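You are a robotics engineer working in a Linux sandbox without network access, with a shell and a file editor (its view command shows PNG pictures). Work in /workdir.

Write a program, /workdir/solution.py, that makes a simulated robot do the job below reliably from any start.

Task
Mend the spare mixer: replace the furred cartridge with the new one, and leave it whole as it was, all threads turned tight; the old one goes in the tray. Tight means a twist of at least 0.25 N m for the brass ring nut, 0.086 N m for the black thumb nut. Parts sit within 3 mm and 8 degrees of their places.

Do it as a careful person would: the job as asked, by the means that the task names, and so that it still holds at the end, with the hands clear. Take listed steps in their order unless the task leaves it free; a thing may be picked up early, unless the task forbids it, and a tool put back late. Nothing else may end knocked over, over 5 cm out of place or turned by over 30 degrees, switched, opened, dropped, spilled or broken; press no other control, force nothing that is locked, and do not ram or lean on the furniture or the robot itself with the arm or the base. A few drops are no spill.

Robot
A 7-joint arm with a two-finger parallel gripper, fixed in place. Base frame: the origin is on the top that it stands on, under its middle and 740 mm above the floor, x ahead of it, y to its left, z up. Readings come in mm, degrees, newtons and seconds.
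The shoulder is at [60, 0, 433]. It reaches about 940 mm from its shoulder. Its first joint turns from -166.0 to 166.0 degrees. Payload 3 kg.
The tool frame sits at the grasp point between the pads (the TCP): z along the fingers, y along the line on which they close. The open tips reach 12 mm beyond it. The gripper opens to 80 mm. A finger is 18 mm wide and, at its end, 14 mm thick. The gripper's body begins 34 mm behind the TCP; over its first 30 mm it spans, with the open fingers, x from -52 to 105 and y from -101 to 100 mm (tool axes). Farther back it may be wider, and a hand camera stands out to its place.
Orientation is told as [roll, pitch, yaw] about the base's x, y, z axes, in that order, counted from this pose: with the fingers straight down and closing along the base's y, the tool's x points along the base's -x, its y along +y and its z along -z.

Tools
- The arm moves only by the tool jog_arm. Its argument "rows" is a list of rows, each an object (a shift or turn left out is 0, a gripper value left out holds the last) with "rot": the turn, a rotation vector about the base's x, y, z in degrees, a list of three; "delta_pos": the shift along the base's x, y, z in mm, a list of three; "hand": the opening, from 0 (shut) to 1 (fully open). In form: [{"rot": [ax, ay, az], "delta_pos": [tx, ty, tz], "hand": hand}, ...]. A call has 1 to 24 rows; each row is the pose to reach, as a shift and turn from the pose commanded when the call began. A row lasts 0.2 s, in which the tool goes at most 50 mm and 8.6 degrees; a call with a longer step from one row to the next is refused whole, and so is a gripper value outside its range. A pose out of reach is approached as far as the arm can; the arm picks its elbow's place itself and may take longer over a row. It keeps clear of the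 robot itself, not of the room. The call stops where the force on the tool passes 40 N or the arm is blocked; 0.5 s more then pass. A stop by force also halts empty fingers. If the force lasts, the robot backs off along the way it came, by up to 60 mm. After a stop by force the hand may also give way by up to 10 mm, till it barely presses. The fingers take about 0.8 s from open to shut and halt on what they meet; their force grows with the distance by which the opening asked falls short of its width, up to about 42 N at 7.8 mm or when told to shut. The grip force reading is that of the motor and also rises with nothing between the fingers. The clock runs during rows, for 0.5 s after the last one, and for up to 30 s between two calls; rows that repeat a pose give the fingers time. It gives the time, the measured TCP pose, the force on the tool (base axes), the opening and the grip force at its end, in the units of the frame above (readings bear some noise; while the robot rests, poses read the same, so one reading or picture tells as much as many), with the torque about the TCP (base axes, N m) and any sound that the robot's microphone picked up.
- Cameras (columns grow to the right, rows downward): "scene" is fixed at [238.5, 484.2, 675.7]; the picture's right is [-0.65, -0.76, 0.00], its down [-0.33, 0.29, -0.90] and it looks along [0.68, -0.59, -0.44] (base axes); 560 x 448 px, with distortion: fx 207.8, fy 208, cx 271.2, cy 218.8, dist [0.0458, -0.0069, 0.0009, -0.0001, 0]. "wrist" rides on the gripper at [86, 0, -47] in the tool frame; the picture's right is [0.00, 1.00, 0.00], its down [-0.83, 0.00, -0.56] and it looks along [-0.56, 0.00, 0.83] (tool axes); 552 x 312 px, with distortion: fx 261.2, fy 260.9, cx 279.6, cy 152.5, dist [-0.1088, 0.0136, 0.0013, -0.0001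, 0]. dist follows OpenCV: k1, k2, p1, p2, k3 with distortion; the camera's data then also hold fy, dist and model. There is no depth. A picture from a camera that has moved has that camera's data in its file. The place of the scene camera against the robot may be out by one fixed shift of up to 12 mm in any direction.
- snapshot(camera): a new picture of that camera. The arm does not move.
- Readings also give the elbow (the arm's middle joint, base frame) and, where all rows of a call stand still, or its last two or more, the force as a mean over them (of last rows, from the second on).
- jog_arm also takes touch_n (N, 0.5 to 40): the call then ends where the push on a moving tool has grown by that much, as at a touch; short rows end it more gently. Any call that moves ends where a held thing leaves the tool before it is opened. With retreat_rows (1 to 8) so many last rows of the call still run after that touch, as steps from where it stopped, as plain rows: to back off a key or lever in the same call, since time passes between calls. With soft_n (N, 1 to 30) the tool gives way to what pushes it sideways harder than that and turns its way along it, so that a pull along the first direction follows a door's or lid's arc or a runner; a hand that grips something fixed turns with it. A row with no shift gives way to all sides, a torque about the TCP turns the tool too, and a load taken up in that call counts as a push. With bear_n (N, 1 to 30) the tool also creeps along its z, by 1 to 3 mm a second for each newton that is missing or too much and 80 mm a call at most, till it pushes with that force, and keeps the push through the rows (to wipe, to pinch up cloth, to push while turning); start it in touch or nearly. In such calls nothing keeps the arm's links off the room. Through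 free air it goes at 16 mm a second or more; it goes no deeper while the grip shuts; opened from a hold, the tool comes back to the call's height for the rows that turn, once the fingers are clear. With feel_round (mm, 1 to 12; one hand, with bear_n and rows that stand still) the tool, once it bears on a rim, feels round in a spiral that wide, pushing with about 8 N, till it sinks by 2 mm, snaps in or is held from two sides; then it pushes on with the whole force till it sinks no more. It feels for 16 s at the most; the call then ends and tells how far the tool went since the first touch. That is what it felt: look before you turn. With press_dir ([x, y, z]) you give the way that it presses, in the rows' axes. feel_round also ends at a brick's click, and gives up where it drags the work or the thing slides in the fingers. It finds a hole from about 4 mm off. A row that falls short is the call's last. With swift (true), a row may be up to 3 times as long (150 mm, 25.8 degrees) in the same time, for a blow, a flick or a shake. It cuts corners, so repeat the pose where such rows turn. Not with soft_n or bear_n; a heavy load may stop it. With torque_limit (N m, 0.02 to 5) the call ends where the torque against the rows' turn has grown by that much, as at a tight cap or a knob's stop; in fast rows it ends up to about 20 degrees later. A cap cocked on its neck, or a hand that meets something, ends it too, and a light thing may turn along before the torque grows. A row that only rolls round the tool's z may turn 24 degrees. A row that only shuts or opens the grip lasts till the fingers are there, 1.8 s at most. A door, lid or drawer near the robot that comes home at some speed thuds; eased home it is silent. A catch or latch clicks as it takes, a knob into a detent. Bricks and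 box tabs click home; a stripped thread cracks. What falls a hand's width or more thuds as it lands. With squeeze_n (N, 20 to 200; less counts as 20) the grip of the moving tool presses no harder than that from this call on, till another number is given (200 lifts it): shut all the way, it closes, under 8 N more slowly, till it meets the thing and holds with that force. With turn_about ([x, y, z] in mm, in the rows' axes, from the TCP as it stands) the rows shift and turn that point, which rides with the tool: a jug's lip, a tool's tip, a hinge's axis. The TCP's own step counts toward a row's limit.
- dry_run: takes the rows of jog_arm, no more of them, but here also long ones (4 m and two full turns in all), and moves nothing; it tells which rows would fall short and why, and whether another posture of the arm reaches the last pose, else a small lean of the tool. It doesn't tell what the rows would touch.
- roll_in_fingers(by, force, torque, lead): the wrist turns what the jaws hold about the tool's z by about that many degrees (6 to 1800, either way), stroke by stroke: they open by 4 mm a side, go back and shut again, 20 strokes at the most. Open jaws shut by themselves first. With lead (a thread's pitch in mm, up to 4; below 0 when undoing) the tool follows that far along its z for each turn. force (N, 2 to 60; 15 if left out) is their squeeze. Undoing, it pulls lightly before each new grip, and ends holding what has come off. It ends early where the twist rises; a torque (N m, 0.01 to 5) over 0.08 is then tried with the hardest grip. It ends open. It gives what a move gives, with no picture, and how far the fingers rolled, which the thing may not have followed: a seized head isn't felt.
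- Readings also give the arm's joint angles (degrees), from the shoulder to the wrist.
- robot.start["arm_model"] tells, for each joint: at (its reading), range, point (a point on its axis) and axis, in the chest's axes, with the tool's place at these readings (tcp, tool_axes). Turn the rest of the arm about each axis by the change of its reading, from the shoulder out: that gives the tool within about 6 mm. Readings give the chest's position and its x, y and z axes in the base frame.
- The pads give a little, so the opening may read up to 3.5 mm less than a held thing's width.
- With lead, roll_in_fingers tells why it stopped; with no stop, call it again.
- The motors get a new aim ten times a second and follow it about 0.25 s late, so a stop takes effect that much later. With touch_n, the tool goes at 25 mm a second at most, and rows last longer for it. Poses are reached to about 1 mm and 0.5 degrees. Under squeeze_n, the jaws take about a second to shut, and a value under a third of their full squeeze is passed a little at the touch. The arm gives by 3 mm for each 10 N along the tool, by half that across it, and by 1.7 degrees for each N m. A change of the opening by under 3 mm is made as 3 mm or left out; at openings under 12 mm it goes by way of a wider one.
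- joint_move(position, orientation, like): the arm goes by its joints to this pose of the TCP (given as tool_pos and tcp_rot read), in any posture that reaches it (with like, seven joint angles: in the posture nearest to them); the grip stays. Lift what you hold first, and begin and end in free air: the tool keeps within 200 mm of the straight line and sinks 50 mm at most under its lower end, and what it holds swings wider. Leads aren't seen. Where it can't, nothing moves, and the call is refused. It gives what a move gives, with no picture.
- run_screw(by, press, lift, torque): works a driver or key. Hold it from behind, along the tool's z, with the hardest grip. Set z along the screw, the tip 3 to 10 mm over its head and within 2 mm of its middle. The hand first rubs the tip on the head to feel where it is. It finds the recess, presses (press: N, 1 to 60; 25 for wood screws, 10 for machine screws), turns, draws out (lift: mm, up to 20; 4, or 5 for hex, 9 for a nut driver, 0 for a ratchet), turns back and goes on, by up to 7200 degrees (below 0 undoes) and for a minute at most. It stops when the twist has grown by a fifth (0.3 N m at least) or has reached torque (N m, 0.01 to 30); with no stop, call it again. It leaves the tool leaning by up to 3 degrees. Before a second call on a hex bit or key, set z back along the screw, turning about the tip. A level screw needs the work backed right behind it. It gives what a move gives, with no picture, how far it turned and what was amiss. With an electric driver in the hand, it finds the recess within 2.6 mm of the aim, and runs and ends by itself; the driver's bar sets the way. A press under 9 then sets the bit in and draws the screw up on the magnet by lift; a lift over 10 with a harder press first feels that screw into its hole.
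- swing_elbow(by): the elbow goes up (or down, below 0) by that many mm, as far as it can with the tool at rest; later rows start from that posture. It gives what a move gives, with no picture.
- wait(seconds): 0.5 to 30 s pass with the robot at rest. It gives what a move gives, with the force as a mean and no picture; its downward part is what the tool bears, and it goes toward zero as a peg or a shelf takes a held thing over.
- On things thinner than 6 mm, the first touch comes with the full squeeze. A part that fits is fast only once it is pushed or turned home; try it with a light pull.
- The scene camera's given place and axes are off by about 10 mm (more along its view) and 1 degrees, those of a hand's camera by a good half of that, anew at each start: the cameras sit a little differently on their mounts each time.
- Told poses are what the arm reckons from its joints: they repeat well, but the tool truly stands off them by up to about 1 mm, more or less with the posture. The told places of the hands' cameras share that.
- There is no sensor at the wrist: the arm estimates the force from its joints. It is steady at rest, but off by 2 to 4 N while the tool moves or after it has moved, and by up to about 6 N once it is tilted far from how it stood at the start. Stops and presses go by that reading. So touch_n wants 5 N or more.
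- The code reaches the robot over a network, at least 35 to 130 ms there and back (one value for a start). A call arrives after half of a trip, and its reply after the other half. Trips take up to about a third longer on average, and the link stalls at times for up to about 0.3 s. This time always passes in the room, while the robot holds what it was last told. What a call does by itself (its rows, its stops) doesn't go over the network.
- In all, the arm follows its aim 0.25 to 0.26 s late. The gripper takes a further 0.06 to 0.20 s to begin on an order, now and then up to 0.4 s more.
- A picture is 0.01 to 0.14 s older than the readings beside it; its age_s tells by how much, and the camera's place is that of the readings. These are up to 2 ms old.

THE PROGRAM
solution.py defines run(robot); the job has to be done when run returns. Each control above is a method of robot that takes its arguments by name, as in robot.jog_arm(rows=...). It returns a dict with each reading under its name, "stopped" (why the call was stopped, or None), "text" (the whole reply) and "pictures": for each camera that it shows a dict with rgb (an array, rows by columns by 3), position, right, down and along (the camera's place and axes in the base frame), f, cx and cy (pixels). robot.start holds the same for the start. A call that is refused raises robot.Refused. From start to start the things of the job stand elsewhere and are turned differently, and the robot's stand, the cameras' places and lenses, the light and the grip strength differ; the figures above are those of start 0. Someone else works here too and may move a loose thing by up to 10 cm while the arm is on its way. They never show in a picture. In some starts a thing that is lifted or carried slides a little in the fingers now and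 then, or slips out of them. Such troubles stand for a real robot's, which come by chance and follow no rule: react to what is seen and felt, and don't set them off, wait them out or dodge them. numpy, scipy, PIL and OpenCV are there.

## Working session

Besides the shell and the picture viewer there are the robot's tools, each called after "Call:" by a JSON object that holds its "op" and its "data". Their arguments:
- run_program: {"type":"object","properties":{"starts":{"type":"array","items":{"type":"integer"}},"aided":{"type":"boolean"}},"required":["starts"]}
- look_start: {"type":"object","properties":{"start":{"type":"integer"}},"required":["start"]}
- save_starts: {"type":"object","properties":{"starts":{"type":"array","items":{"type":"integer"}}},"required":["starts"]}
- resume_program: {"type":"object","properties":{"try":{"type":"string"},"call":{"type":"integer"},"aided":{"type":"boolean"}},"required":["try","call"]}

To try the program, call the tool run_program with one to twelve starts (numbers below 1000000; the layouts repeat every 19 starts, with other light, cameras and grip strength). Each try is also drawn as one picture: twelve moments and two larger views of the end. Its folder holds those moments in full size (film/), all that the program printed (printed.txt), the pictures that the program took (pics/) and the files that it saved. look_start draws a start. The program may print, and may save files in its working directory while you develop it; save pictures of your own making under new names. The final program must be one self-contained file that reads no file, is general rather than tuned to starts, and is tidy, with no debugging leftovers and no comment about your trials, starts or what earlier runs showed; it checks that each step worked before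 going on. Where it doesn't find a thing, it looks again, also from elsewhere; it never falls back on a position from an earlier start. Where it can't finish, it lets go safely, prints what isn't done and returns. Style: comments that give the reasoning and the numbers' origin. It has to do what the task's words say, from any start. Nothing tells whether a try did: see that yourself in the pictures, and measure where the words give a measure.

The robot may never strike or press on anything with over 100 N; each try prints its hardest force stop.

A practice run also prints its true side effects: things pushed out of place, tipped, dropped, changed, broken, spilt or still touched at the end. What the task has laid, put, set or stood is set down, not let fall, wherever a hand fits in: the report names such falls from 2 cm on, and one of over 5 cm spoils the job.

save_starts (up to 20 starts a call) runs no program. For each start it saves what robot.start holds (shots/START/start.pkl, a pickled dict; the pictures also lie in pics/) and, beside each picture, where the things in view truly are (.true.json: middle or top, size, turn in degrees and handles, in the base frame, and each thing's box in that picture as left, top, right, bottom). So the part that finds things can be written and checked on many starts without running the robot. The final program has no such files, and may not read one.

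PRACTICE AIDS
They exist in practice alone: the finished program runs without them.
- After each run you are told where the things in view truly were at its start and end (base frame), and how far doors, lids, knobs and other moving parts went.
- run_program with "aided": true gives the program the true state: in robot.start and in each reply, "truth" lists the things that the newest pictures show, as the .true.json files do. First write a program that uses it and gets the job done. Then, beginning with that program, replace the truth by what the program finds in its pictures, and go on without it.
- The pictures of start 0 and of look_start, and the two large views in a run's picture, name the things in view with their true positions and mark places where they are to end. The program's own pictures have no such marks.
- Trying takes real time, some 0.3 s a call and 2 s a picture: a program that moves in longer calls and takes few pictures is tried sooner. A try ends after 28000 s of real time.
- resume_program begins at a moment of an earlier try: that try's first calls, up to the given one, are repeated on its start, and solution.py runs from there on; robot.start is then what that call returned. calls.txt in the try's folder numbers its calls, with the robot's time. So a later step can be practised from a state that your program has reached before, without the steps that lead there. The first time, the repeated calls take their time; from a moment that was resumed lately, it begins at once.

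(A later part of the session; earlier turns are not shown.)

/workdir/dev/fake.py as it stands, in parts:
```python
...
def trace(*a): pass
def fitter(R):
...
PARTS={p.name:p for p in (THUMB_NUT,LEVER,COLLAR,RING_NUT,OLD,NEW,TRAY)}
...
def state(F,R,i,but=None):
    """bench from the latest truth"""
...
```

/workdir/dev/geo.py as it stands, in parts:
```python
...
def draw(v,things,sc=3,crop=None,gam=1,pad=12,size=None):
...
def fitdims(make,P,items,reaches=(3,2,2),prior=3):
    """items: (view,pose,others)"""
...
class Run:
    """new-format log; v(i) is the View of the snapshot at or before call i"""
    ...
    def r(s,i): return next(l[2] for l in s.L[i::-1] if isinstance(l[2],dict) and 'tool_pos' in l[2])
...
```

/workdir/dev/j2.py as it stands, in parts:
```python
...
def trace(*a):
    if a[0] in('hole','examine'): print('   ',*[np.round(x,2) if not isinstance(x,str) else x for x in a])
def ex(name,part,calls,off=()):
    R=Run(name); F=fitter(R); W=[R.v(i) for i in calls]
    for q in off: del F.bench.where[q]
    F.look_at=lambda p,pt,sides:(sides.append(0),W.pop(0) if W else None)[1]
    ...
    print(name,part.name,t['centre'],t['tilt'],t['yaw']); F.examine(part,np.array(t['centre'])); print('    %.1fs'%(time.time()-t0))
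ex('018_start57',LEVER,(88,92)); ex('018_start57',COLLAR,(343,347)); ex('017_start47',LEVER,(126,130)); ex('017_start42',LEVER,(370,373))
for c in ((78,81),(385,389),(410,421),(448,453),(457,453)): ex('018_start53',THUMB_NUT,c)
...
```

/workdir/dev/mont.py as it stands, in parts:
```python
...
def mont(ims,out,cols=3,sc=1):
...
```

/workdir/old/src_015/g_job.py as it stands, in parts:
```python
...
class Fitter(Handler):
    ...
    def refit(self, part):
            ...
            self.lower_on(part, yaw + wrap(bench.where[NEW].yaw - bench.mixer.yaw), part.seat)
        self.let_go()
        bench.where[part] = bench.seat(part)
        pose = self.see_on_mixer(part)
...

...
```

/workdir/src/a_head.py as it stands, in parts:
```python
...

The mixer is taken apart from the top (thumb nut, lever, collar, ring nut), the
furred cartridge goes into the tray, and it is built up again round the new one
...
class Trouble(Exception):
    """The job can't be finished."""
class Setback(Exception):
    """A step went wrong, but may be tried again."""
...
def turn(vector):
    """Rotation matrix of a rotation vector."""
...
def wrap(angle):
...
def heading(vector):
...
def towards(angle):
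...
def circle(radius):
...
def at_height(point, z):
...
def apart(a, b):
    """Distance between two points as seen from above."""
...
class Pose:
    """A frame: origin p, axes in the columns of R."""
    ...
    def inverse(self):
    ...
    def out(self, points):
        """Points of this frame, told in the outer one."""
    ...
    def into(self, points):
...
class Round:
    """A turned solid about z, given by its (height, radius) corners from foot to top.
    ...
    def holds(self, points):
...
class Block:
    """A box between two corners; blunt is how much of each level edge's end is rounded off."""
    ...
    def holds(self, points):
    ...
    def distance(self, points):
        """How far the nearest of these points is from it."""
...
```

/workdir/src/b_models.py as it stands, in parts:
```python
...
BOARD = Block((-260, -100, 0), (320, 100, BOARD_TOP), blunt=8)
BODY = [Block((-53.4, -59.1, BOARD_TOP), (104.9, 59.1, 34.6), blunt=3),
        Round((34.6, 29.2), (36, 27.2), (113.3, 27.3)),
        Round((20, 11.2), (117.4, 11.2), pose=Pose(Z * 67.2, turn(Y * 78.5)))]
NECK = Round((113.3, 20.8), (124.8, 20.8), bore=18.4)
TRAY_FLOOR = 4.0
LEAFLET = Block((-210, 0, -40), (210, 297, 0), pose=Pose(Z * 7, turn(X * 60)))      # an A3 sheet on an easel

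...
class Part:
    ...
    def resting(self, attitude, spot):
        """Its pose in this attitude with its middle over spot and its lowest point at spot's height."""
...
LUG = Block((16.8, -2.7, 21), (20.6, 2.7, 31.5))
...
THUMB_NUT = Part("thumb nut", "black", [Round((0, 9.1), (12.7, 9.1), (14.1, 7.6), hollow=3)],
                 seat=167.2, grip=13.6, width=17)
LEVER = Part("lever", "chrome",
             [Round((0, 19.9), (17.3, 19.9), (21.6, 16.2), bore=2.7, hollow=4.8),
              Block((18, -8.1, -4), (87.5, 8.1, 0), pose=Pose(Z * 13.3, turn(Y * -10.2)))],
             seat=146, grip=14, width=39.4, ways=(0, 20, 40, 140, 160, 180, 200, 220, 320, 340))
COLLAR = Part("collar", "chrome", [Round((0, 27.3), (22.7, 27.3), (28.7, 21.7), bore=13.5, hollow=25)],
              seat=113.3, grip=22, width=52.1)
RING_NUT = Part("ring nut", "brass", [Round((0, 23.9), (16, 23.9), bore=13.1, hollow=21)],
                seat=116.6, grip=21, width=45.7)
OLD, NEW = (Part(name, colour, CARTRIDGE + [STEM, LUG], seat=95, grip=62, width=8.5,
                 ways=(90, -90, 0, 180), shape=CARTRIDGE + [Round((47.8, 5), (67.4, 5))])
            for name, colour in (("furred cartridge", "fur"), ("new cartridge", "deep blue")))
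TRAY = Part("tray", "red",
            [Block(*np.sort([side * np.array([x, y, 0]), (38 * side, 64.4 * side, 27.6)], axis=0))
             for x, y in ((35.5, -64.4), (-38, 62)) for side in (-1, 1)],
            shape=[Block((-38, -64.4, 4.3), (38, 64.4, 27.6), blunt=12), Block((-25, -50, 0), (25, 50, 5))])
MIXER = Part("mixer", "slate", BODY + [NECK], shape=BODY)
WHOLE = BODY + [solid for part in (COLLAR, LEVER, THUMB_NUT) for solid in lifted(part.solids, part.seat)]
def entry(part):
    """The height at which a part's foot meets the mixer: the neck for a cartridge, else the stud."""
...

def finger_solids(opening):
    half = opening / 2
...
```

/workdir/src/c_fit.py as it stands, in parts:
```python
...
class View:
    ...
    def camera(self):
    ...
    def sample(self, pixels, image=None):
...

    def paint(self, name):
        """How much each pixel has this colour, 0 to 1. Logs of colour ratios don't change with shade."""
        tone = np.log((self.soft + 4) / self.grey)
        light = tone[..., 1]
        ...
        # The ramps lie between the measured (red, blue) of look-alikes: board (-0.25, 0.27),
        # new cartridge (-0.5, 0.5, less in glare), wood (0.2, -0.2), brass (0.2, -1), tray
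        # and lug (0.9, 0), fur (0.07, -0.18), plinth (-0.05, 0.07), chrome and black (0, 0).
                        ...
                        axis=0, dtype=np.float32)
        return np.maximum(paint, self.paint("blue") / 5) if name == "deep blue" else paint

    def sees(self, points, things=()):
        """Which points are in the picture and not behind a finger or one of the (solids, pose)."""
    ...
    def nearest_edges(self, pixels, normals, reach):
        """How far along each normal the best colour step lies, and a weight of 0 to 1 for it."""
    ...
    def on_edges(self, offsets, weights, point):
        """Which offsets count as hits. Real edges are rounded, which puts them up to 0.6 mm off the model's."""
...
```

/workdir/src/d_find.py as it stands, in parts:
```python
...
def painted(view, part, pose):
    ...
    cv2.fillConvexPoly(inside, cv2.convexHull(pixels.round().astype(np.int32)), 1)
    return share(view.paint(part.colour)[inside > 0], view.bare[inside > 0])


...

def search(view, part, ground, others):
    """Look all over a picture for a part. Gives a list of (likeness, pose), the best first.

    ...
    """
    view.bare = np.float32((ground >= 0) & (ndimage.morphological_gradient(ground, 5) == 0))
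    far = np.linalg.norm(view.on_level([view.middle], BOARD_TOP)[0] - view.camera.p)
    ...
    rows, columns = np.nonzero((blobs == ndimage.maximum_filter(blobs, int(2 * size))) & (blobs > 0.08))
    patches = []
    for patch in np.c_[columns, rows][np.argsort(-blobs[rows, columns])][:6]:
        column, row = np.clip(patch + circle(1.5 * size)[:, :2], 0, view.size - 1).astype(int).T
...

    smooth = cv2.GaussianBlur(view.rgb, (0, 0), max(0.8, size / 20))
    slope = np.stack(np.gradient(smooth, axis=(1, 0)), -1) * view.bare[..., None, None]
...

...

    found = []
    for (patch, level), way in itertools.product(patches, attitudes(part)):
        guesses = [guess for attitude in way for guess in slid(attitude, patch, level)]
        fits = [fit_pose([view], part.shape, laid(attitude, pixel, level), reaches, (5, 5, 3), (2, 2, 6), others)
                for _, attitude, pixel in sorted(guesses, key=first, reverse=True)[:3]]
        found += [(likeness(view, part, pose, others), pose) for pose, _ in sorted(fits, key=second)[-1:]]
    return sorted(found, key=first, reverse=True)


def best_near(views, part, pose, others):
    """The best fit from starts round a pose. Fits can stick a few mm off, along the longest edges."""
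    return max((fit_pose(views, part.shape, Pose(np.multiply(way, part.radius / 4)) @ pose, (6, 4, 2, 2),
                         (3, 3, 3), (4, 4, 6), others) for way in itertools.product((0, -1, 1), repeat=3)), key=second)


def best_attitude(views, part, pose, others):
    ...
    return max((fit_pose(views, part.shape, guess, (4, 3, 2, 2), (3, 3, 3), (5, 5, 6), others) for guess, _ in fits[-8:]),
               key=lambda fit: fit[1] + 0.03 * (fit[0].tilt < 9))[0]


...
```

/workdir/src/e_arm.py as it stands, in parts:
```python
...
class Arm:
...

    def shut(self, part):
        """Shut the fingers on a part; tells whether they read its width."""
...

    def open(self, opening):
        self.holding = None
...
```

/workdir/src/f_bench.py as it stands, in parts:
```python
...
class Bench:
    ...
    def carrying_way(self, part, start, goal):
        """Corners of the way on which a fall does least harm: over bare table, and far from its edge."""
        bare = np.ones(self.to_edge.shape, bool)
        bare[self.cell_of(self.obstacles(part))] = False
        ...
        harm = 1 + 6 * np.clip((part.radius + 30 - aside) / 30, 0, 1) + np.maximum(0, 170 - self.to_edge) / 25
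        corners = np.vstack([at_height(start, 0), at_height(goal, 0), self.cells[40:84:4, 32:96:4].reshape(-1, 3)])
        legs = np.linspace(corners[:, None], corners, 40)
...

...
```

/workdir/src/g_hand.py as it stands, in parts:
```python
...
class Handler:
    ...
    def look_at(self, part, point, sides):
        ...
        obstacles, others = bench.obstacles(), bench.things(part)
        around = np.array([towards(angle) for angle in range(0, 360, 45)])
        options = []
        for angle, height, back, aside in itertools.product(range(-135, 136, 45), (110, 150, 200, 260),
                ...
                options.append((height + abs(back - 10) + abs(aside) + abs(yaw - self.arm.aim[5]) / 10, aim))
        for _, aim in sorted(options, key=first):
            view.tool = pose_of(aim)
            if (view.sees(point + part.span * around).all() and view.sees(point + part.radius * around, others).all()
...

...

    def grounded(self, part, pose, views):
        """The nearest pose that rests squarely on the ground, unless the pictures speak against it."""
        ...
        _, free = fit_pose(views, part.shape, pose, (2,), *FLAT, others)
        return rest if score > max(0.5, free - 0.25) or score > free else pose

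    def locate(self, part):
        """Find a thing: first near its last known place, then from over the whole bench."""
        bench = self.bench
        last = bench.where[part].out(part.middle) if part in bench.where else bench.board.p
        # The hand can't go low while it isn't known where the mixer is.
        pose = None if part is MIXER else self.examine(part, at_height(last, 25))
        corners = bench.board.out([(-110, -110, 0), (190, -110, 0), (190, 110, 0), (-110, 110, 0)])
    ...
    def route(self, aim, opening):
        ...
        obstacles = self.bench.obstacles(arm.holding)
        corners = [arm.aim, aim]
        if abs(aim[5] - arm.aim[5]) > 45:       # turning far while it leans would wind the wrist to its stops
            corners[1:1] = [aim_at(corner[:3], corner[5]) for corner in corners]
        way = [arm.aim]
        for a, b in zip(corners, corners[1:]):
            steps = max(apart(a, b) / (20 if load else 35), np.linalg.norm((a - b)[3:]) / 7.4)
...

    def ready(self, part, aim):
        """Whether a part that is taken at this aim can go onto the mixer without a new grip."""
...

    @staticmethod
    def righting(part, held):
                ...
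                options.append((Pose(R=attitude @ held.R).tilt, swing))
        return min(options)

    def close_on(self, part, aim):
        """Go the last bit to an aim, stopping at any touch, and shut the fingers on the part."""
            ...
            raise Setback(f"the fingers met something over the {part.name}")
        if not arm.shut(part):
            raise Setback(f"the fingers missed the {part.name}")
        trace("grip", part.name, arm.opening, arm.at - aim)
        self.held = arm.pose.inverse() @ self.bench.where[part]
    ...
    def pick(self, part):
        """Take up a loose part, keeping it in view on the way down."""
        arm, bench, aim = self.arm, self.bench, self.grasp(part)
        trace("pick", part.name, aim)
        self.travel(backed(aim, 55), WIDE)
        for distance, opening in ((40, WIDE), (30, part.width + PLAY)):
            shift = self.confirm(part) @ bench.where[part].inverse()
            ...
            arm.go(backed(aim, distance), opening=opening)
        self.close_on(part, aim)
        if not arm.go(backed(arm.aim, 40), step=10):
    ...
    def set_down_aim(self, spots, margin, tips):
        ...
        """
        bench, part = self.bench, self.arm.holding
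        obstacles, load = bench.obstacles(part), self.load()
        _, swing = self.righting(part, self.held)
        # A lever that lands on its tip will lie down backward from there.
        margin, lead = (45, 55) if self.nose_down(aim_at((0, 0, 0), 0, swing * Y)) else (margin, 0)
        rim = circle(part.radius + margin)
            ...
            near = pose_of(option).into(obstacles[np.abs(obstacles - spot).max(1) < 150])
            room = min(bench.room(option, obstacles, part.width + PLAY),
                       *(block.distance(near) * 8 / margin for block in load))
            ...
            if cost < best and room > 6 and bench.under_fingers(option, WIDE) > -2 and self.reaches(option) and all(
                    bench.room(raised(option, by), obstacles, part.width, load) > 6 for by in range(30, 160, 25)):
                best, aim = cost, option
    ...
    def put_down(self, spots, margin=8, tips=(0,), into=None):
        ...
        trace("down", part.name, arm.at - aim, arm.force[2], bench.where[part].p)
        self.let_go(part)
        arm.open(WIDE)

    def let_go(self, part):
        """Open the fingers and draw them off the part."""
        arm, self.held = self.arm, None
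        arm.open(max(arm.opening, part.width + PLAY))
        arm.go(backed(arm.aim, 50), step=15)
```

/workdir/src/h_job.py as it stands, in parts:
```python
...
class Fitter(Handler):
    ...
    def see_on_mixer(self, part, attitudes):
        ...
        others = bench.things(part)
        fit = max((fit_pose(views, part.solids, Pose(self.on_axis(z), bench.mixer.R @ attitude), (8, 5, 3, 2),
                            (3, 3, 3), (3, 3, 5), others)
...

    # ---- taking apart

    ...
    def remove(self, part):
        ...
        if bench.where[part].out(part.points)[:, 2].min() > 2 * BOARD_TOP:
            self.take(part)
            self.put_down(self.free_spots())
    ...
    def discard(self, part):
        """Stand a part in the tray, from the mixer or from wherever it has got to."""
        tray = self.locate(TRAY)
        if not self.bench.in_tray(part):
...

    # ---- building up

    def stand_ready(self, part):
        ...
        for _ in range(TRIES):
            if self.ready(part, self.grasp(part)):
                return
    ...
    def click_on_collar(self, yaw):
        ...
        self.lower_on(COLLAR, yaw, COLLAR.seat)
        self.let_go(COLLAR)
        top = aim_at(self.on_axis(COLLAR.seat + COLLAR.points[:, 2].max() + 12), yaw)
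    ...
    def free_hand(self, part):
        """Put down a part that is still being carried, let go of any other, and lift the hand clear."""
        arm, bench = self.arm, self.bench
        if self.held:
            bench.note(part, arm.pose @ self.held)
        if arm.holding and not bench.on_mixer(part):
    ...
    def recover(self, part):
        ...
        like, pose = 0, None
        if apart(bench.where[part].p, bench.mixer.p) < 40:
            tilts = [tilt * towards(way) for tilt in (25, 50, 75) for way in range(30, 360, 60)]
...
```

View /workdir/v/a.png

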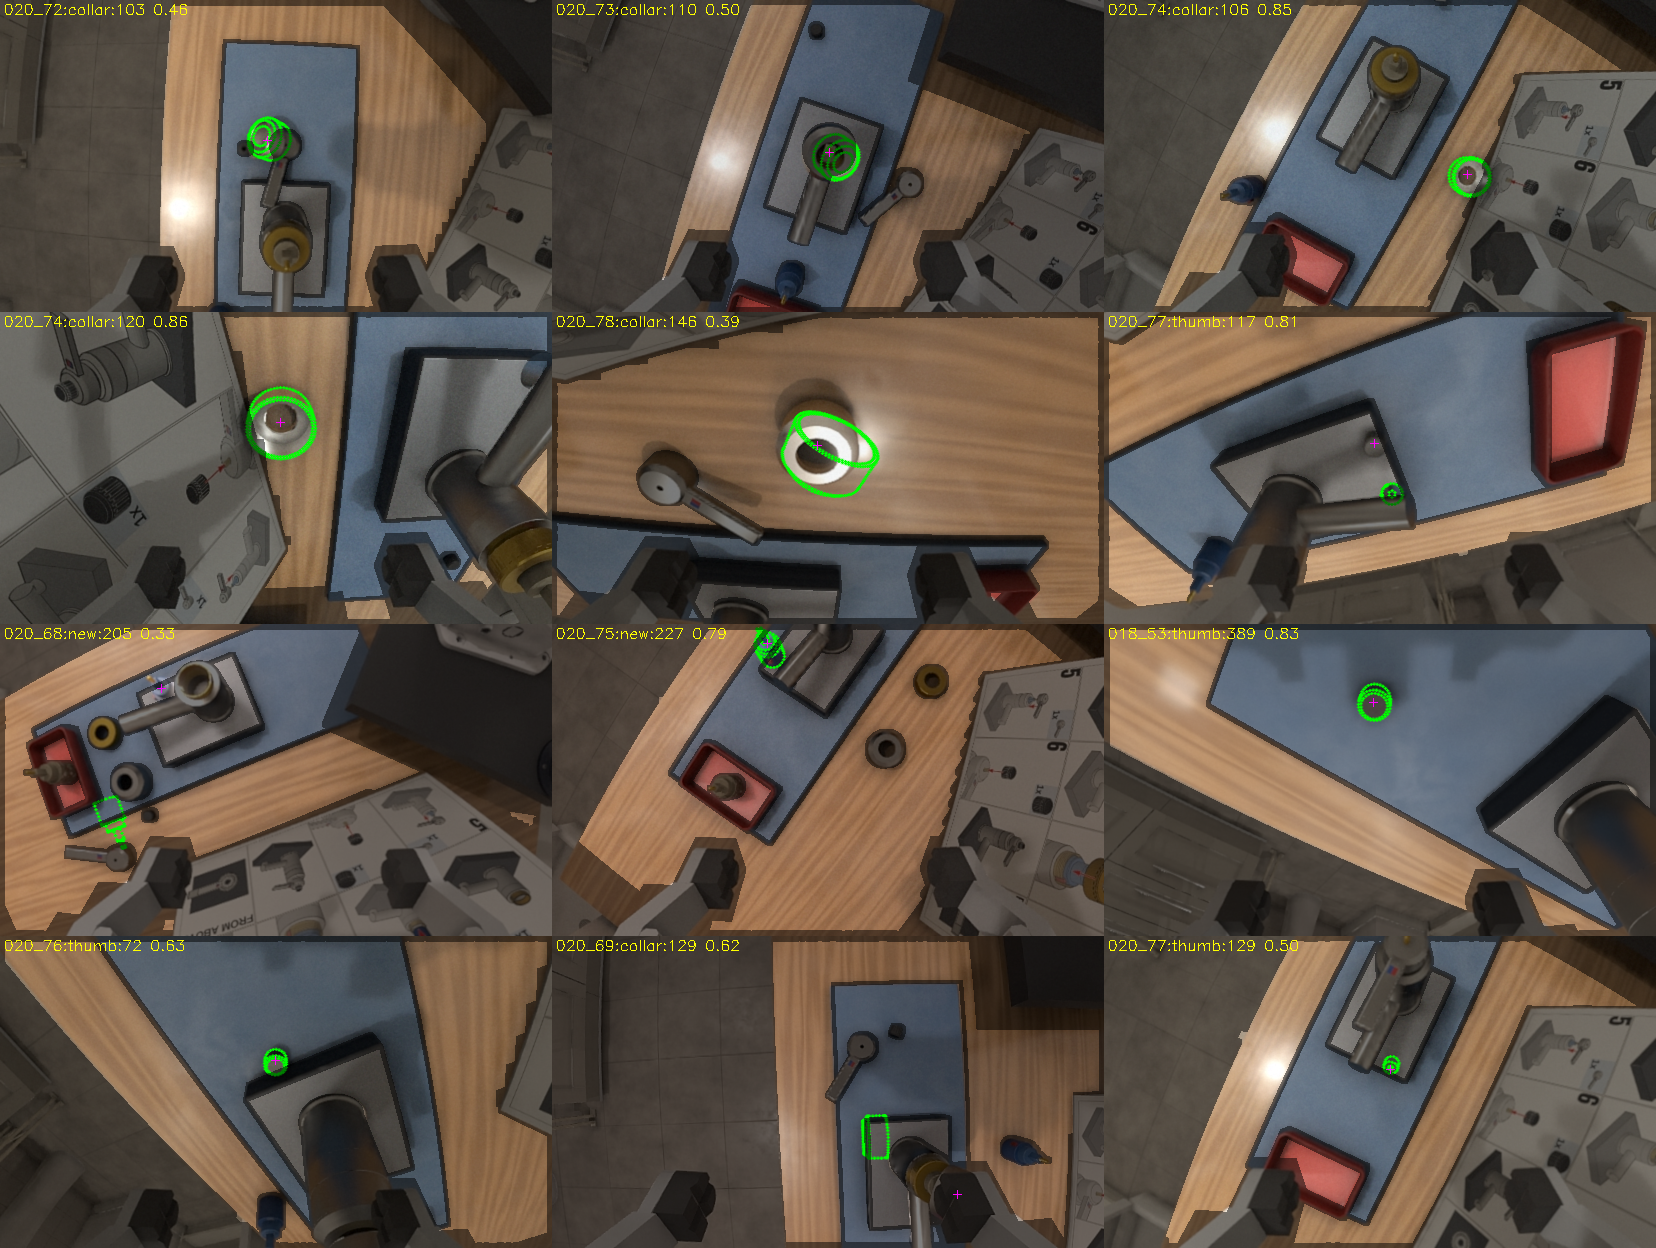

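```bash
cd /workdir && cat > dev/k7.py <<'E'
exec(open('/workdir/dev/fake.py').read())
items=[]
for d in sorted(glob.glob('/workdir/runs/020_*')):
    R=Run(d.split('/')[-1]); g=[]
    for i in R.snaps:
        v=R.v(i); p=R.mixer.out([[104,0,68]]); e=R.mixer.into(v.camera.p)-[104,0,68]
        if v.sees(p).all() and abs(e[1])>.75*e[2] and np.linalg.norm(e)<300: items.append((v,R.mixer,[(BODY,R.mixer)]))
    for i in R.snaps[:7]:
        v=R.v(i); rng=np.random.default_rng(0); px=rng.uniform(5,v.size-5,(3000,2)); a=rng.uniform(0,7,3000); n=np.c_[np.cos(a),np.sin(a)]
        h=v.on_edges(*v.nearest_edges(px,n,2),R.mixer.p); g.append([h[v.sample(px,v.paint(c))[:,0]>.9].mean() for c in('blue','wood')])
    print(d[-2:],np.nanmean(g,0).round(2),end=' ')
print(len(items))
def make(u,z,r): return [Round((0,r),(14,r),pose=Pose((u,0,z),turn(Y*-11.5)))]
P=fitdims(make,dict(u=106,z=70,r=8),items,(4,3,2,2))
mont([draw(v,[(make(**P),p)],1,'auto',.7,25,200) for v,p,_ in items[:16]],'/workdir/v/a.png',8)
E
python dev/k7.py
```

```text
68 [0.03 0.15] 69 [0.03 0.16] 70 [0.03 0.16] 71 [0.05 0.17] 72 [0.06 0.18] 73 [0.06 0.19] 74 [0.09 0.21] 75 [0.04 0.18] 76 [0.04 0.17] 77 [0.04 0.17] 78 [0.03 0.16] 79 [0.04 0.17] 52
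u=105.6(0.1) z=69.9(0.1) r=8.9(0.1) score 0.23
```

View /workdir/v/a.png

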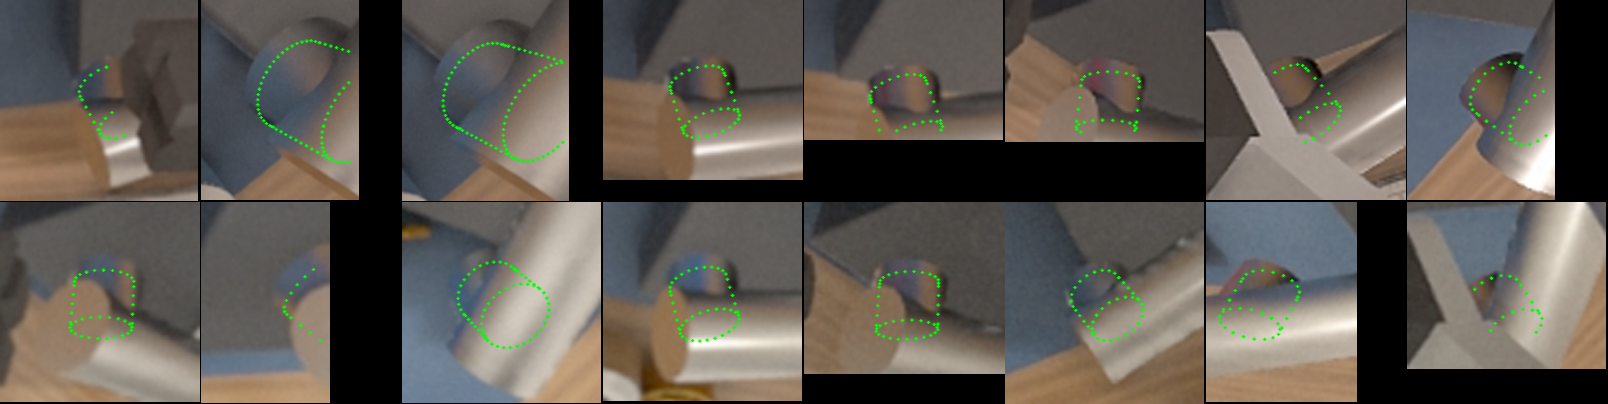

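```bash
cd /workdir && python - <<'E'
import sys
sys.path.insert(0,'/workdir/dev'); from ed import ed
ed('b',"TRAY_FLOOR = 4.0\n","NOZZLE = Round((64, 10), (80, 10), pose=Pose(104 * X))\nTRAY_FLOOR = 4.0\n","BODY + [NECK]","BODY + [NECK, NOZZLE]",
'''def finger_solids(''','''def grips(part, pose):
    """The ways to hold a part as it lies: (point, the hand's yaws, width). All but the first are makeshifts."""
    yaws = heading(pose.R[:, 2]) + np.array([0, 180]) if 20 < pose.tilt < 160 else pose.yaw + np.array(part.ways)
    yield pose.out(Z * part.grip if pose.tilt < 45 or LUG in part.solids else part.middle), yaws, part.width
    if LUG in part.solids:          # by its body
        yield pose.out(Z * 27), yaws if pose.tilt > 20 else range(0, 360, 30), 2 * part.radius
    elif 60 < pose.tilt < 120:      # by its ends
        yield pose.out(part.middle), yaws + 90, 2 * part.middle[2]
    elif part is LEVER:             # by its handle
        yield pose.out([55, 0, 17]), pose.yaw + np.array([0, 180]), 16


def finger_solids(''')
ed('c','''    def paint(self, name):
''','''    def paint(self, name, where=...):
''',"np.log((self.soft + 4) / self.grey)","np.log((self.soft[where] + 4) / self.grey)",'self.paint("blue") / 5','self.paint("blue", where) / 5')
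ed('d',"view.paint(part.colour)[inside > 0]","view.paint(part.colour, inside > 0)","morphological_gradient(ground, 5)","morphological_gradient(ground, 7)")
ed('e',("    def shut(self","    def open(self"),'''    def shut(self, part, width):
        """Shut the fingers on a part, and check that they read this width."""
        self.go(self.aim, rest=1, opening=0)
        self.width = self.opening
        if abs(self.width - width) > 4.5:
            raise Setback(f"the fingers missed the {part.name}")
        self.holding = part

''')
ed('g',("        around = np.array([towards","        options = []"),"",
("        for _, aim in sorted(options, key=first):\n            view.tool","    def grounded"),'''        best, choice = np.inf, None
        for cost, aim in itertools.takewhile(lambda option: option[0] < best, sorted(options, key=first)):
            view.tool = pose_of(aim)
            if view.sees(point + circle(part.span)).all():
                cost += 600 * np.mean(~view.sees(point + circle(part.radius), others))
                if cost < best and bench.room(aim, obstacles, WIDE) > GAP and self.reaches(aim):
                    best, choice = cost, aim
        if choice is None:
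            return None
        sides.append(heading(pose_of(choice).out(view.mount.p) - point))
        self.travel(choice, WIDE)
        return self.arm.look()

    def examine(self, part, point):
        """The pose of a part near this point on which near pictures from two sides agree, or None."""
        views, guesses, sides = [], [], []
        others = self.bench.things(part)

        def likes(pose):
            return np.array([likeness(view, part, fit_pose([view], part.shape, pose, (2, 2), others=others)[0], others)
                             for view in views])

        while len(sides) < (4 if views else 2):
            view = self.look_at(part, point, sides)
            if not view:
                return None
            guesses += [guess for guess in self.sight(part, view) if apart(guess.p, point) < 200]
            if not guesses:
                continue
            views.append(view)
            pose = max((fit_pose(views, part.shape, guess, (10, 7, 5, 3, 2, 2), (5, 5, 5), (3, 3, 6), others)[0]
                        for guess in guesses), key=lambda fit: likes(fit).sum())
            if len(views) > 1:
                pose = best_attitude(views, part, pose, others)
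            point, pose = pose.out(part.middle), self.grounded(part, pose, views)
            sure = np.sum(likes(pose) > SURE) >= 2
            trace("examine", part.name, likes(pose), pose.p, pose.tilt, pose.yaw)
            if LUG in part.solids and pose.tilt < 45:
                pose = turn_to_lug(views, pose)
            if part is THUMB_NUT:
                pose = turn_to_hole(views, pose, others) or (pose if len(sides) == 4 else None)
            if sure and pose:
                return pose
        return None

''',
"self.examine(part, at_height(last, 25))","self.examine(part, at_height(last, np.nan_to_num(bench.level(last, part)) + 15))",
("        corners = [arm.aim, aim]\n","        way = [arm.aim]\n"),'''        points = self.bench.carrying_way(arm.holding, arm.aim, aim) if load else np.array([arm.aim, aim])
        done = np.cumsum([0] + [apart(a, b) + 1e-6 for a, b in zip(points, points[1:])])
        # The hand turns on the middle of the way. Turning far while it leans would wind the wrist to its stops.
        stages, hands = done[-1] * np.array([0, 0.3, 0.7, 1]), np.array([arm.aim, arm.aim, aim, aim])
        hands[1:3, 3:5] *= abs(aim[5] - arm.aim[5]) <= 45
        marks = np.union1d(done, stages)
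        corners = np.column_stack([np.interp(marks, done, values) for values in points.T[:2]]
                                  + [np.interp(marks, stages, values) for values in hands.T[2:]])
''',
("    def ready(self","    @staticmethod"),'''    def ready(self, part, aim, width):
        """Whether a part that is taken like this can go onto the mixer without a new grip."""
        pose = self.bench.where[part]
        wound = self.yaw_to_fit(pose_of(aim).inverse() @ pose) - easy_yaw(self.bench.mixer.p)
        return (pose.tilt < 3 and not aim[3:5].any() and abs(wound) < 150
                and width == part.width and aim[2] < pose.p[2] + part.grip + 2)

    def grasp_options(self, part, point, yaws, width):
        """(cost, aim) for the ways to get one of a part's grips. The hand may swing about the line on which it closes."""
        bench, pose = self.bench, self.bench.where[part]
        obstacles, own = bench.obstacles(part), pose.out(part.points)
        # However it swings, the tips go no deeper than with a straight hand, and not to the ground.
        floor = max(own[:, 2].min() + 1.5, (point[2] - 12) * (pose.tilt < 45))
        fingers = [Block(*np.sort([(-9, side * (width / 2 + 3), -30), (9, side * (width / 2 + 20), 12)], axis=0))
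                   for side in (-1, 1)]
        for yaw, swing in itertools.product(yaws, range(-40, 51, 5 if len(yaws) < 5 else 10)):
            aim = aim_at(point, easiest(yaw, point), swing * towards(yaw + 90))
            aim = raised(aim, max(0, floor - pose_of(aim).out([(-9, 0, 12), (9, 0, 12)])[:, 2].min()))
            ledge = max(0, 1 - bench.under_fingers(aim, width + PLAY))      # like the board's edge
            aim = raised(aim, ledge)
            tool, room = pose_of(aim), bench.room(aim, obstacles, width + PLAY)
            if room > 2 and ledge < 11 and all(block.distance(tool.into(own)) > 0 for block in (*fingers, HAND[0])):
                tilt, _ = self.righting(part, tool.inverse() @ pose)
                wound = abs(aim[5] - easy_yaw(point) + 20)
                yield (2 * tilt + 0.3 * abs(swing) + 0.02 * wound - 25 * self.ready(part, aim, width)
                       + 5 * ledge - 2 * min(room, 12), aim)

    def grasp(self, part):
        """The best aim for taking a part as it lies, and its width there."""
        bench, obstacles = self.bench, self.bench.obstacles(part)
        for point, yaws, width in grips(part, bench.where[part]):
            for _, aim in sorted(self.grasp_options(part, point, yaws, width), key=first):
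                way = ((backed(aim, 25), width + PLAY), (backed(aim, 55), WIDE), (raised(backed(aim, 55), 40), WIDE))
                if all(bench.room(stop, obstacles, opening) > 2 for stop, opening in way) and self.reaches(aim):
                    return aim, width
        raise Trouble(f"the hand can't get at the {part.name}")

''',
"        return min(options)\n","        return min(options, key=lambda option: option[0] + abs(option[1]) / 5)\n",
"    def close_on(self, part, aim):","    def close_on(self, part, aim, width):",
'''        if not arm.shut(part):
            raise Setback(f"the fingers missed the {part.name}")
''','''        arm.shut(part, width)
''',
'''        arm, bench, aim = self.arm, self.bench, self.grasp(part)
        trace("pick", part.name, aim)''','''        arm, bench = self.arm, self.bench
        aim, width = self.grasp(part)
        trace("pick", part.name, aim, width)''',
"(30, part.width + PLAY)","(30, width + PLAY)","self.close_on(part, aim)","self.close_on(part, aim, width)",
"bench, part = self.bench, self.arm.holding\n","bench, part, width = self.bench, self.arm.holding, self.arm.width\n",
"bench.room(option, obstacles, part.width + PLAY)","bench.room(option, obstacles, width + PLAY)","obstacles, part.width, load","obstacles, width, load",
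'''        self.let_go(part)
        arm.open(WIDE)

    def let_go(self, part):
        """Open the fingers and draw them off the part."""
        arm, self.held = self.arm, None
        arm.open(max(arm.opening, part.width + PLAY))
''','''        if abs(self.held.R[1, 2]) > 0.8:        # held by its ends, it is still on its side
            self.tip_over(part)
        self.let_go()
        arm.open(WIDE)

    def tip_over(self, part):
        """Open the fingers and, with one of them against its upper edge, tip the part over onto its foot."""
        arm, pose = self.arm, self.bench.where[part]
        arm.open(WIDE)
        arm.go(aim_at(pose.out(part.middle) + Z * (part.radius / 2 + 12), arm.aim[5]), step=5)
        arm.go(arm.aim - aim_at(at_height(pose.R[:, 2], 0) * (WIDE / 2 + 5), 0), step=4, touch_n=8)

    def let_go(self):
        """Open the fingers and draw them off what they held."""
        arm, self.held = self.arm, None
        arm.open(max(arm.opening, arm.width + PLAY))
''',
"margin, lead = (45, 55) if self.nose_down(aim_at((0, 0, 0), 0, swing * Y)) else (margin, 0)","margin, lead = (45, 55) if self.nose_down(aim_at((0, 0, 0), 0, swing * Y)) else (margin, 0)")
ed('h',"self.close_on(part, aim)","self.close_on(part, aim, part.width)",
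'''        if not arm.shut(part):
            raise Setback(f"the fingers missed the {part.name}")
''','''        arm.shut(part, part.width)
''',"self.let_go(COLLAR)","self.let_go()","        self.let_go(part)\n        like","        self.let_go()\n        like","            self.let_go(part)\n","            self.let_go()\n",
("        fit = max((fit_pose(views, part.solids","    # ---- taking apart"),'''        pose, _ = max((fit_pose(views, part.solids, Pose(self.on_axis(z), bench.mixer.R @ attitude), (8, 5, 3, 2),
                                (3, 3, 3), (3, 3, 5), others)
                       for z in np.arange(part.seat, entry(part) + 3, 6) for attitude in attitudes), key=second)
        if pose.tilt > 6:
            pose, _ = best_near(views, part, pose, others)
        trace("seated", part.name, [likeness(view, part, pose, others) for view in views], pose.p - bench.seat(part).p, pose.tilt, wrap(pose.yaw - bench.mixer.yaw))
        return np.mean([likeness(view, part, pose, others) for view in views]), pose

''',
("        bench = self.bench\n        if bench.where[part].out(part.points)","            self.take(part)"),'''        bench = self.bench
        if BODY[0].distance(bench.mixer.into(bench.where[part].out(part.points) * (1, 1, 0))) < 40:
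''',
("        tray = self.locate(TRAY)","    # ---- building up"),'''        if not self.bench.on_mixer(part):
            self.stand_ready(part)
        tray = self.locate(TRAY)
        spots = [(np.hypot(x, y) / 5, at_height(tray.out([x, y, 0]), tray.p[2] + TRAY_FLOOR))
                 for x in range(-12, 13, 6) for y in range(-36, 37, 12)]
        self.take(part)
        self.put_down(spots, margin=3, tips=(0, 6, 12, 18), into=TRAY)
        self.confirm(part)

''',
"self.ready(part, self.grasp(part))","self.ready(part, *self.grasp(part))",
"apart(bench.where[part].p, bench.mixer.p) < 40","apart(bench.where[part].p, bench.mixer.p) < 90")
E
cat > dev/k8.py <<'E'
"""graspability of plausible rest poses near the mixer"""
exec(open('/workdir/dev/fake.py').read())
from multiprocessing import Pool
def one(a):
    run,n=a; R=Run(run); part=PARTS[n]; F=fitter(R); B=F.bench; rng=np.random.default_rng(1)
    order=[OLD,RING_NUT,COLLAR,LEVER,THUMB_NUT]
    for q in order[order.index(OLD if part is NEW else part):]: del B.where[q]
    res=[]
    while len(res)<40:
        uv=rng.uniform([-110,-110,0],[160,110,0]); p=R.mixer.out(uv); p[2]=B.level(p); tilt=rng.choice([0,90] if part is NEW else [0,0,180,90])
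        pose=part.resting(turn(Z*rng.uniform(0,360))@turn(X*tilt),p)
        if any(s.holds(pl.into(pose.out(part.points)+.3*Z)).any() for S,pl in B.things(part)+[([BOARD],B.board)] for s in S): continue
        B.note(part,pose)
        try: a,w=F.grasp(part); r=1+(w!=part.width)
        except Trouble: r=0
        res.append((r,int(uv[0]),int(uv[1]),int(tilt)))
    return f'{run[-2:]} {n}: proper {sum(r[0]==1 for r in res)} makeshift {sum(r[0]==2 for r in res)} none {[r[1:] for r in res if not r[0]]}'
for s in Pool(2).map(one,[(r,n) for r in sys.argv[1:] for n in ('thumb nut','lever','collar','ring nut','new cartridge')],1): print(s)
E
export OMP_NUM_THREADS=1; time python dev/k8.py 020_start69
```

```text
69 thumb nut: proper 26 makeshift 0 none [(4, 72, 90), (120, 20, 0), (17, -49, 90), (131, -17, 90), (76, -70, 180), (85, 33, 90), (86, -29, 180), (95, 21, 90), (58, 42, 180), (92, -12, 0), (83, -49, 0), (51, -52, 90), (90, 33, 0), (5, 40, 0)]
69 lever: proper 28 makeshift 8 none [(28, 99, 90), (112, -73, 90), (85, 33, 90), (70, 42, 90)]
69 collar: proper 33 makeshift 3 none [(58, 42, 180), (70, 42, 90), (150, -9, 180), (136, 3, 0)]
69 ring nut: proper 31 makeshift 3 none [(131, -17, 90), (85, 33, 90), (58, 42, 180), (128, -40, 180), (70, 42, 90), (150, -9, 180)]
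69 new cartridge: proper 34 makeshift 0 none [(-58, -92, 90), (17, -49, 90), (131, -17, 90), (58, 42, 90), (147, 65, 90), (93, -95, 90)]
real	0m14.209s
user	0m23.489s
sys	0m0.514s
```

```bash
cd /workdir && cat > dev/k9.py <<'E'
exec(open('/workdir/dev/fake.py').read())
import time
for run,i,part,a,b in (('020_start70',190,NEW,(210,-135),(0,0)),('020_start78',200,OLD,(0,0),(275,0)),('020_start76',155,RING_NUT,(0,0),(-170,-40)),('020_start73',260,RING_NUT,(0,0),(110,140)),('020_start68',175,NEW,(165,-97),(0,0)),('020_start77',108,THUMB_NUT,(0,0),(165,60))):
    R=Run(run); F=fitter(R); state(F,R,i); B=F.bench; t=time.time()
    w=B.carrying_way(part,R.mixer.out([*a,0]),R.mixer.out([*b,0])); print(run,part.name,R.mixer.into(w)[:,:2].round().tolist(),'%.2fs'%(time.time()-t),{p.name[:4]:R.mixer.into(q.p)[:2].round().tolist() for p,q in B.where.items() if p not in(MIXER,TRAY,part) and not B.on_mixer(p)})
E
python dev/k9.py; sed -i 's/    for q in off: del F.bench.where\[q\]/    state(F,R,calls[0],part)/' dev/j2.py; cat >> dev/j2.py <<'E'
ex('020_start72',COLLAR,(103,106,112,130)); ex('020_start76',RING_NUT,(164,167,170)); ex('020_start73',RING_NUT,(269,278)); ex('020_start77',THUMB_NUT,(117,120)); ex('020_start75',NEW,(227,230)); ex('019_start63',TRAY,(145,147))
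E
python dev/j2.py | grep -v hole
```

```text
020_start70 new cartridge [[210.0, -135.0], [160.0, -40.0], [0.0, 0.0]] 0.09s {'furr': [275.0, 1.0], 'ring': [161.0, 40.0], 'coll': [-103.0, 165.0], 'leve': [-64.0, 119.0], 'thum': [-96.0, 165.0]}
020_start78 furred cartridge [[0.0, 0.0], [160.0, -40.0], [275.0, -0.0]] 0.03s {'ring': [142.0, 47.0], 'coll': [79.0, 205.0], 'leve': [-41.0, 166.0], 'thum': [-160.0, -60.0], 'new ': [127.0, -122.0]}
020_start76 ring nut [[0.0, 0.0], [-120.0, 40.0], [-200.0, -0.0], [-170.0, -40.0]] 0.05s {'coll': [215.0, 135.0], 'leve': [-111.0, -38.0], 'thum': [-67.0, -23.0], 'new ': [136.0, -130.0]}
020_start73 ring nut [[0.0, 0.0], [110.0, 140.0]] 0.03s {'coll': [155.0, -60.0], 'leve': [9.0, 127.0], 'thum': [-159.0, -75.0], 'new ': [196.0, 7.0]}
020_start68 new cartridge [[165.0, -97.0], [0.0, 0.0]] 0.06s {'furr': [276.0, 0.0], 'ring': [186.0, -32.0], 'coll': [170.0, 59.0], 'leve': [245.0, 163.0], 'thum': [170.0, 118.0]}
020_start77 thumb nut [[0.0, 0.0], [165.0, 60.0]] 0.03s {'new ': [-160.0, -62.0]}
018_start57 lever [251.0, 152.0, 16.0] 179 -176.0
    examine lever [0.9] [280.5  155.17  28.8 ] 180.0 -175.79
    examine lever [0.87 0.78] [285.4  153.97  32.4 ] 179.7 -176.26
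    16.3s
018_start57 collar [405.0, 534.0, 14.0] 180 -7.0
    examine collar [0.84] [405.86 533.78  24.67] 172.52 0.32
    examine collar [0.82 0.78] [406.46 533.29  25.91] 166.14 1.67
    4.0s
017_start47 lever [15.0, 399.0, 15.0] 0 76.0
    examine lever [0.65] [  7.97 368.37  28.8 ] 180.0 75.88
    examine lever [0.75 0.72] [  7.73 367.68  -0.  ] 0.0 76.23
    27.8s
017_start42 lever [105.0, 588.0, 15.0] 0 90.0
    examine lever [0.9] [104.06 554.6   -0.  ] 0.0 90.05
    examine lever [0.9  0.78] [103.34 555.14  -0.  ] 0.0 89.21
    17.8s
018_start53 thumb nut [363.0, -192.0, 9.0] 86 -32.0
    examine thumb nut [0.73] [ 358.6  -197.69    9.1 ] 90.0 -34.37
    examine thumb nut [0.75 0.76] [ 358.54 -197.44    9.1 ] 90.0 -36.05
    3.1s
018_start53 thumb nut [405.0, -55.0, 17.0] 0 119.0
    examine thumb nut [0.77] [405.15 -55.06  10.  ] 0.0 -0.01
    examine thumb nut [0.77 0.82] [404.86 -54.73  10.  ] 0.0 -0.0
    5.1s
018_start53 thumb nut [438.0, -2.0, 17.0] 0 -145.0
    examine thumb nut [0.79] [438.51  -0.54  10.  ] 0.0 -0.0
    examine thumb nut [0.79 0.91] [438.62  -1.3   10.  ] 0.0 -0.02
    5.0s
018_start53 thumb nut [586.0, 246.0, 19.0] 86 -39.0
    examine thumb nut [0.57] [582.37 241.33  25.86] 141.21 58.92
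    examine thumb nut [0.57 0.64] [580.87 249.16  19.27] 99.08 -36.71
    4.5s
018_start53 thumb nut [586.0, 246.0, 19.0] 86 -39.0
    examine thumb nut [0.74] [591.37 242.19  19.1 ] 90.0 -128.65
    examine thumb nut [0.83 0.58] [591.48 241.82  18.39] 85.69 -38.82
    5.1s
018_start55 thumb nut [317.0, 233.0, 17.0] 0 149.0
    examine thumb nut [0.72] [316.39 233.66  24.1 ] 180.0 -25.89
    examine thumb nut [0.86 0.71] [316.66 233.34  10.  ] 0.0 -0.02
    4.0s
017_start42 new cartridge [397.0, 558.0, 19.0] 90 -89.0
    examine new cartridge [0.65] [354.49 558.28  17.3 ] 90.0 91.38
    examine new cartridge [0.47 0.7 ] [356.86 557.94  17.3 ] 90.0 91.65
    17.0s
020_start72 collar [443.0, -7.0, 36.0] 126 -130.0
    examine collar [0.52] [449.73 -16.94  40.62] 132.97 121.03
    examine collar [0.44 0.4 ] [448.08 -16.59  47.48] 132.0 118.48
    examine collar [0.47 0.57 0.47] [444.73  -7.92  40.15] 171.26 0.67
    9.3s
020_start76 ring nut [405.0, 94.0, 30.0] 36 72.0
    examine ring nut [0.93] [405.74  95.69  10.  ] 0.0 -0.0
    examine ring nut [0.89 0.68] [405.69  95.82  10.  ] 0.0 -1.72
    2.7s
020_start73 ring nut [187.0, 413.0, 43.0] 0 167.0
    examine ring nut [1.] [186.09 413.63  34.6 ] 0.0 0.0
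    examine ring nut [1.   0.85] [186.18 413.69  34.6 ] 0.0 0.04
    3.3s
020_start77 thumb nut [256.0, 519.0, 42.0] 0 124.0
    examine thumb nut [0.66] [256.36 518.15  34.6 ] 0.0 0.01
    examine thumb nut [0.64 0.66] [256.01 518.34  34.6 ] 0.0 0.0
    5.1s
020_start75 new cartridge [343.0, 548.0, 75.0] 0 130.0
    examine new cartridge [0.71] [344.92 547.67  34.6 ] 0.0 0.0
    examine new cartridge [0.71 0.86] [344.4  548.07  34.6 ] 0.0 0.0
    22.5s
019_start63 tray [340.0, 745.0, 24.0] 0 90.0
    examine tray [0.97] [339.88 743.59  10.  ] 0.0 -89.87
    examine tray [0.97 0.89] [339.8 743.4  10. ] 0.0 -89.98
    3.3s
```

```bash
cd /workdir && python - <<'E'
import sys
sys.path.insert(0,'/workdir/dev'); from ed import ed
ed('f',("        bare = np.ones(self.to_edge","        corners = np.vstack([at_height"),'''        tops, obstacles = np.zeros(self.to_edge.shape), self.obstacles(part)
        np.maximum.at(tops, self.cell_of(obstacles), obstacles[:, 2])
        tops = ndimage.gaussian_filter(ndimage.maximum_filter(tops, 2 * round(part.radius / self.CELL) + 3), 1)
        harm = 1 + tops / 6 + np.maximum(0, 180 - self.to_edge) / 25
''')
ed('d','''def search(view''','''def sunk_in(part, pose, others):
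    """Whether a part at this pose would be well inside one of the other things."""
    core = pose.out(part.middle + 0.7 * (part.bulk[::8] - part.middle))
    return any(solid.holds(place.into(core)).any() for solids, place in others for solid in solids)


def search(view''',
("    patches = []\n","    smooth = cv2"),"\n",
("    found = []\n    for (patch","def best_near"),'''    found = []
    for patch in np.c_[columns, rows][np.argsort(-blobs[rows, columns])][:6]:
        column, row = np.clip(patch + circle(1.5 * size)[:, :2], 0, view.size - 1).astype(int).T
        for level, way in itertools.product(set(ground[row, column]) - {-1}, attitudes(part)):
            guesses = [guess for attitude in way for guess in slid(attitude, patch, level)]
            fits = [fit_pose([view], part.shape, laid(attitude, pixel, level), reaches, (5, 5, 3), (2, 2, 6), others)
                    for _, attitude, pixel in sorted(guesses, key=first, reverse=True)[:3]]
            found += [(likeness(view, part, pose, others), pose) for pose, _ in sorted(fits, key=second)[-1:]
                      if not sunk_in(part, pose, others)]
        if any(like > 0.7 for like, _ in found):        # no wrong fit gets that far
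            break
    return sorted(found, key=first, reverse=True)


''',
"key=lambda fit: fit[1] + 0.03 * (fit[0].tilt < 9))[0]","key=lambda fit: fit[1] + 0.03 * (fit[0].tilt < 9) - sunk_in(part, fit[0], others))[0]")
ed('g',"        return rest if score > max(0.5, free - 0.25) or score > free else pose","""        trace("ground", score, free, pose.tilt)
        return rest if score > min(free, max(0.5, free - 0.25)) and not sunk_in(part, rest, others) else pose""")
E
python dev/k9.py | cut -d'{' -f1;  sed -i "s/('hole','examine')/('examine','ground')/" dev/j2.py; python - <<'E'
s=open('/workdir/dev/j2.py').read(); exec(s[:s.index("ex('018_start57',LEVER")])
ex('018_start57',COLLAR,(343,347)); ex('018_start53',THUMB_NUT,(448,453)); ex('020_start72',COLLAR,(103,106,112,130)); ex('020_start76',RING_NUT,(164,170,173)); ex('020_start75',NEW,(227,230))
E
python dev/zz.py 018_start57:collar:343,347 018_start53:thumb:448,453
```

```text
020_start70 new cartridge [[210.0, -135.0], [80.0, -80.0], [0.0, 0.0]] 0.09s 
020_start78 furred cartridge [[0.0, 0.0], [40.0, 80.0], [120.0, 120.0], [240.0, 120.0], [275.0, -0.0]] 0.03s 
020_start76 ring nut [[0.0, 0.0], [-160.0, 40.0], [-200.0, -0.0], [-170.0, -40.0]] 0.06s 
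020_start73 ring nut [[0.0, 0.0], [40.0, 80.0], [110.0, 140.0]] 0.03s 
020_start68 new cartridge [[165.0, -97.0], [80.0, -120.0], [40.0, -80.0], [0.0, 0.0]] 0.07s 
020_start77 thumb nut [[0.0, 0.0], [80.0, 80.0], [165.0, 60.0]] 0.03s 
018_start57 collar [405.0, 534.0, 14.0] 180 -7.0
    ground 0.49 0.83 172.52
    examine collar [0.84] [405.86 533.78  24.67] 172.52 0.32
    ground 0.55 0.81 166.14
    examine collar [0.82 0.78] [406.46 533.29  25.91] 166.14 1.67
    4.0s
018_start53 thumb nut [586.0, 246.0, 19.0] 86 -39.0
    ground 0.48 0.56 141.21
    examine thumb nut [0.57] [582.37 241.33  25.86] 141.21 58.92
    ground 0.45 0.61 99.08
    examine thumb nut [0.57 0.64] [580.87 249.16  19.27] 99.08 -36.71
    4.7s
020_start72 collar [443.0, -7.0, 36.0] 126 -130.0
    ground 0.43 0.45 90.17
    examine collar [0.45] [578.37 -18.77  26.19] 90.17 -40.13
    ground 0.22 0.42 87.3
    examine collar [0.06 0.54] [564.42 -89.45  41.59] 87.3 138.58
    ground 0.19 0.32 87.18
    examine collar [0.07 0.54 0.16] [564.55 -89.51  41.3 ] 87.18 138.32
    ground 0.19 0.32 87.18
    examine collar [0.07 0.54 0.16 0.  ] [564.55 -89.51  41.3 ] 87.18 138.32
    12.8s
020_start76 ring nut [405.0, 94.0, 30.0] 36 72.0
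    1.6s
020_start75 new cartridge [343.0, 548.0, 75.0] 0 130.0
    ground 0.76 0.76 0.08
    examine new cartridge [0.71] [344.92 547.67  34.6 ] 0.0 0.0
    ground 0.72 0.77 0.15
    examine new cartridge [0.71 0.86] [344.4  548.07  34.6 ] 0.0 0.0
    7.3s
```

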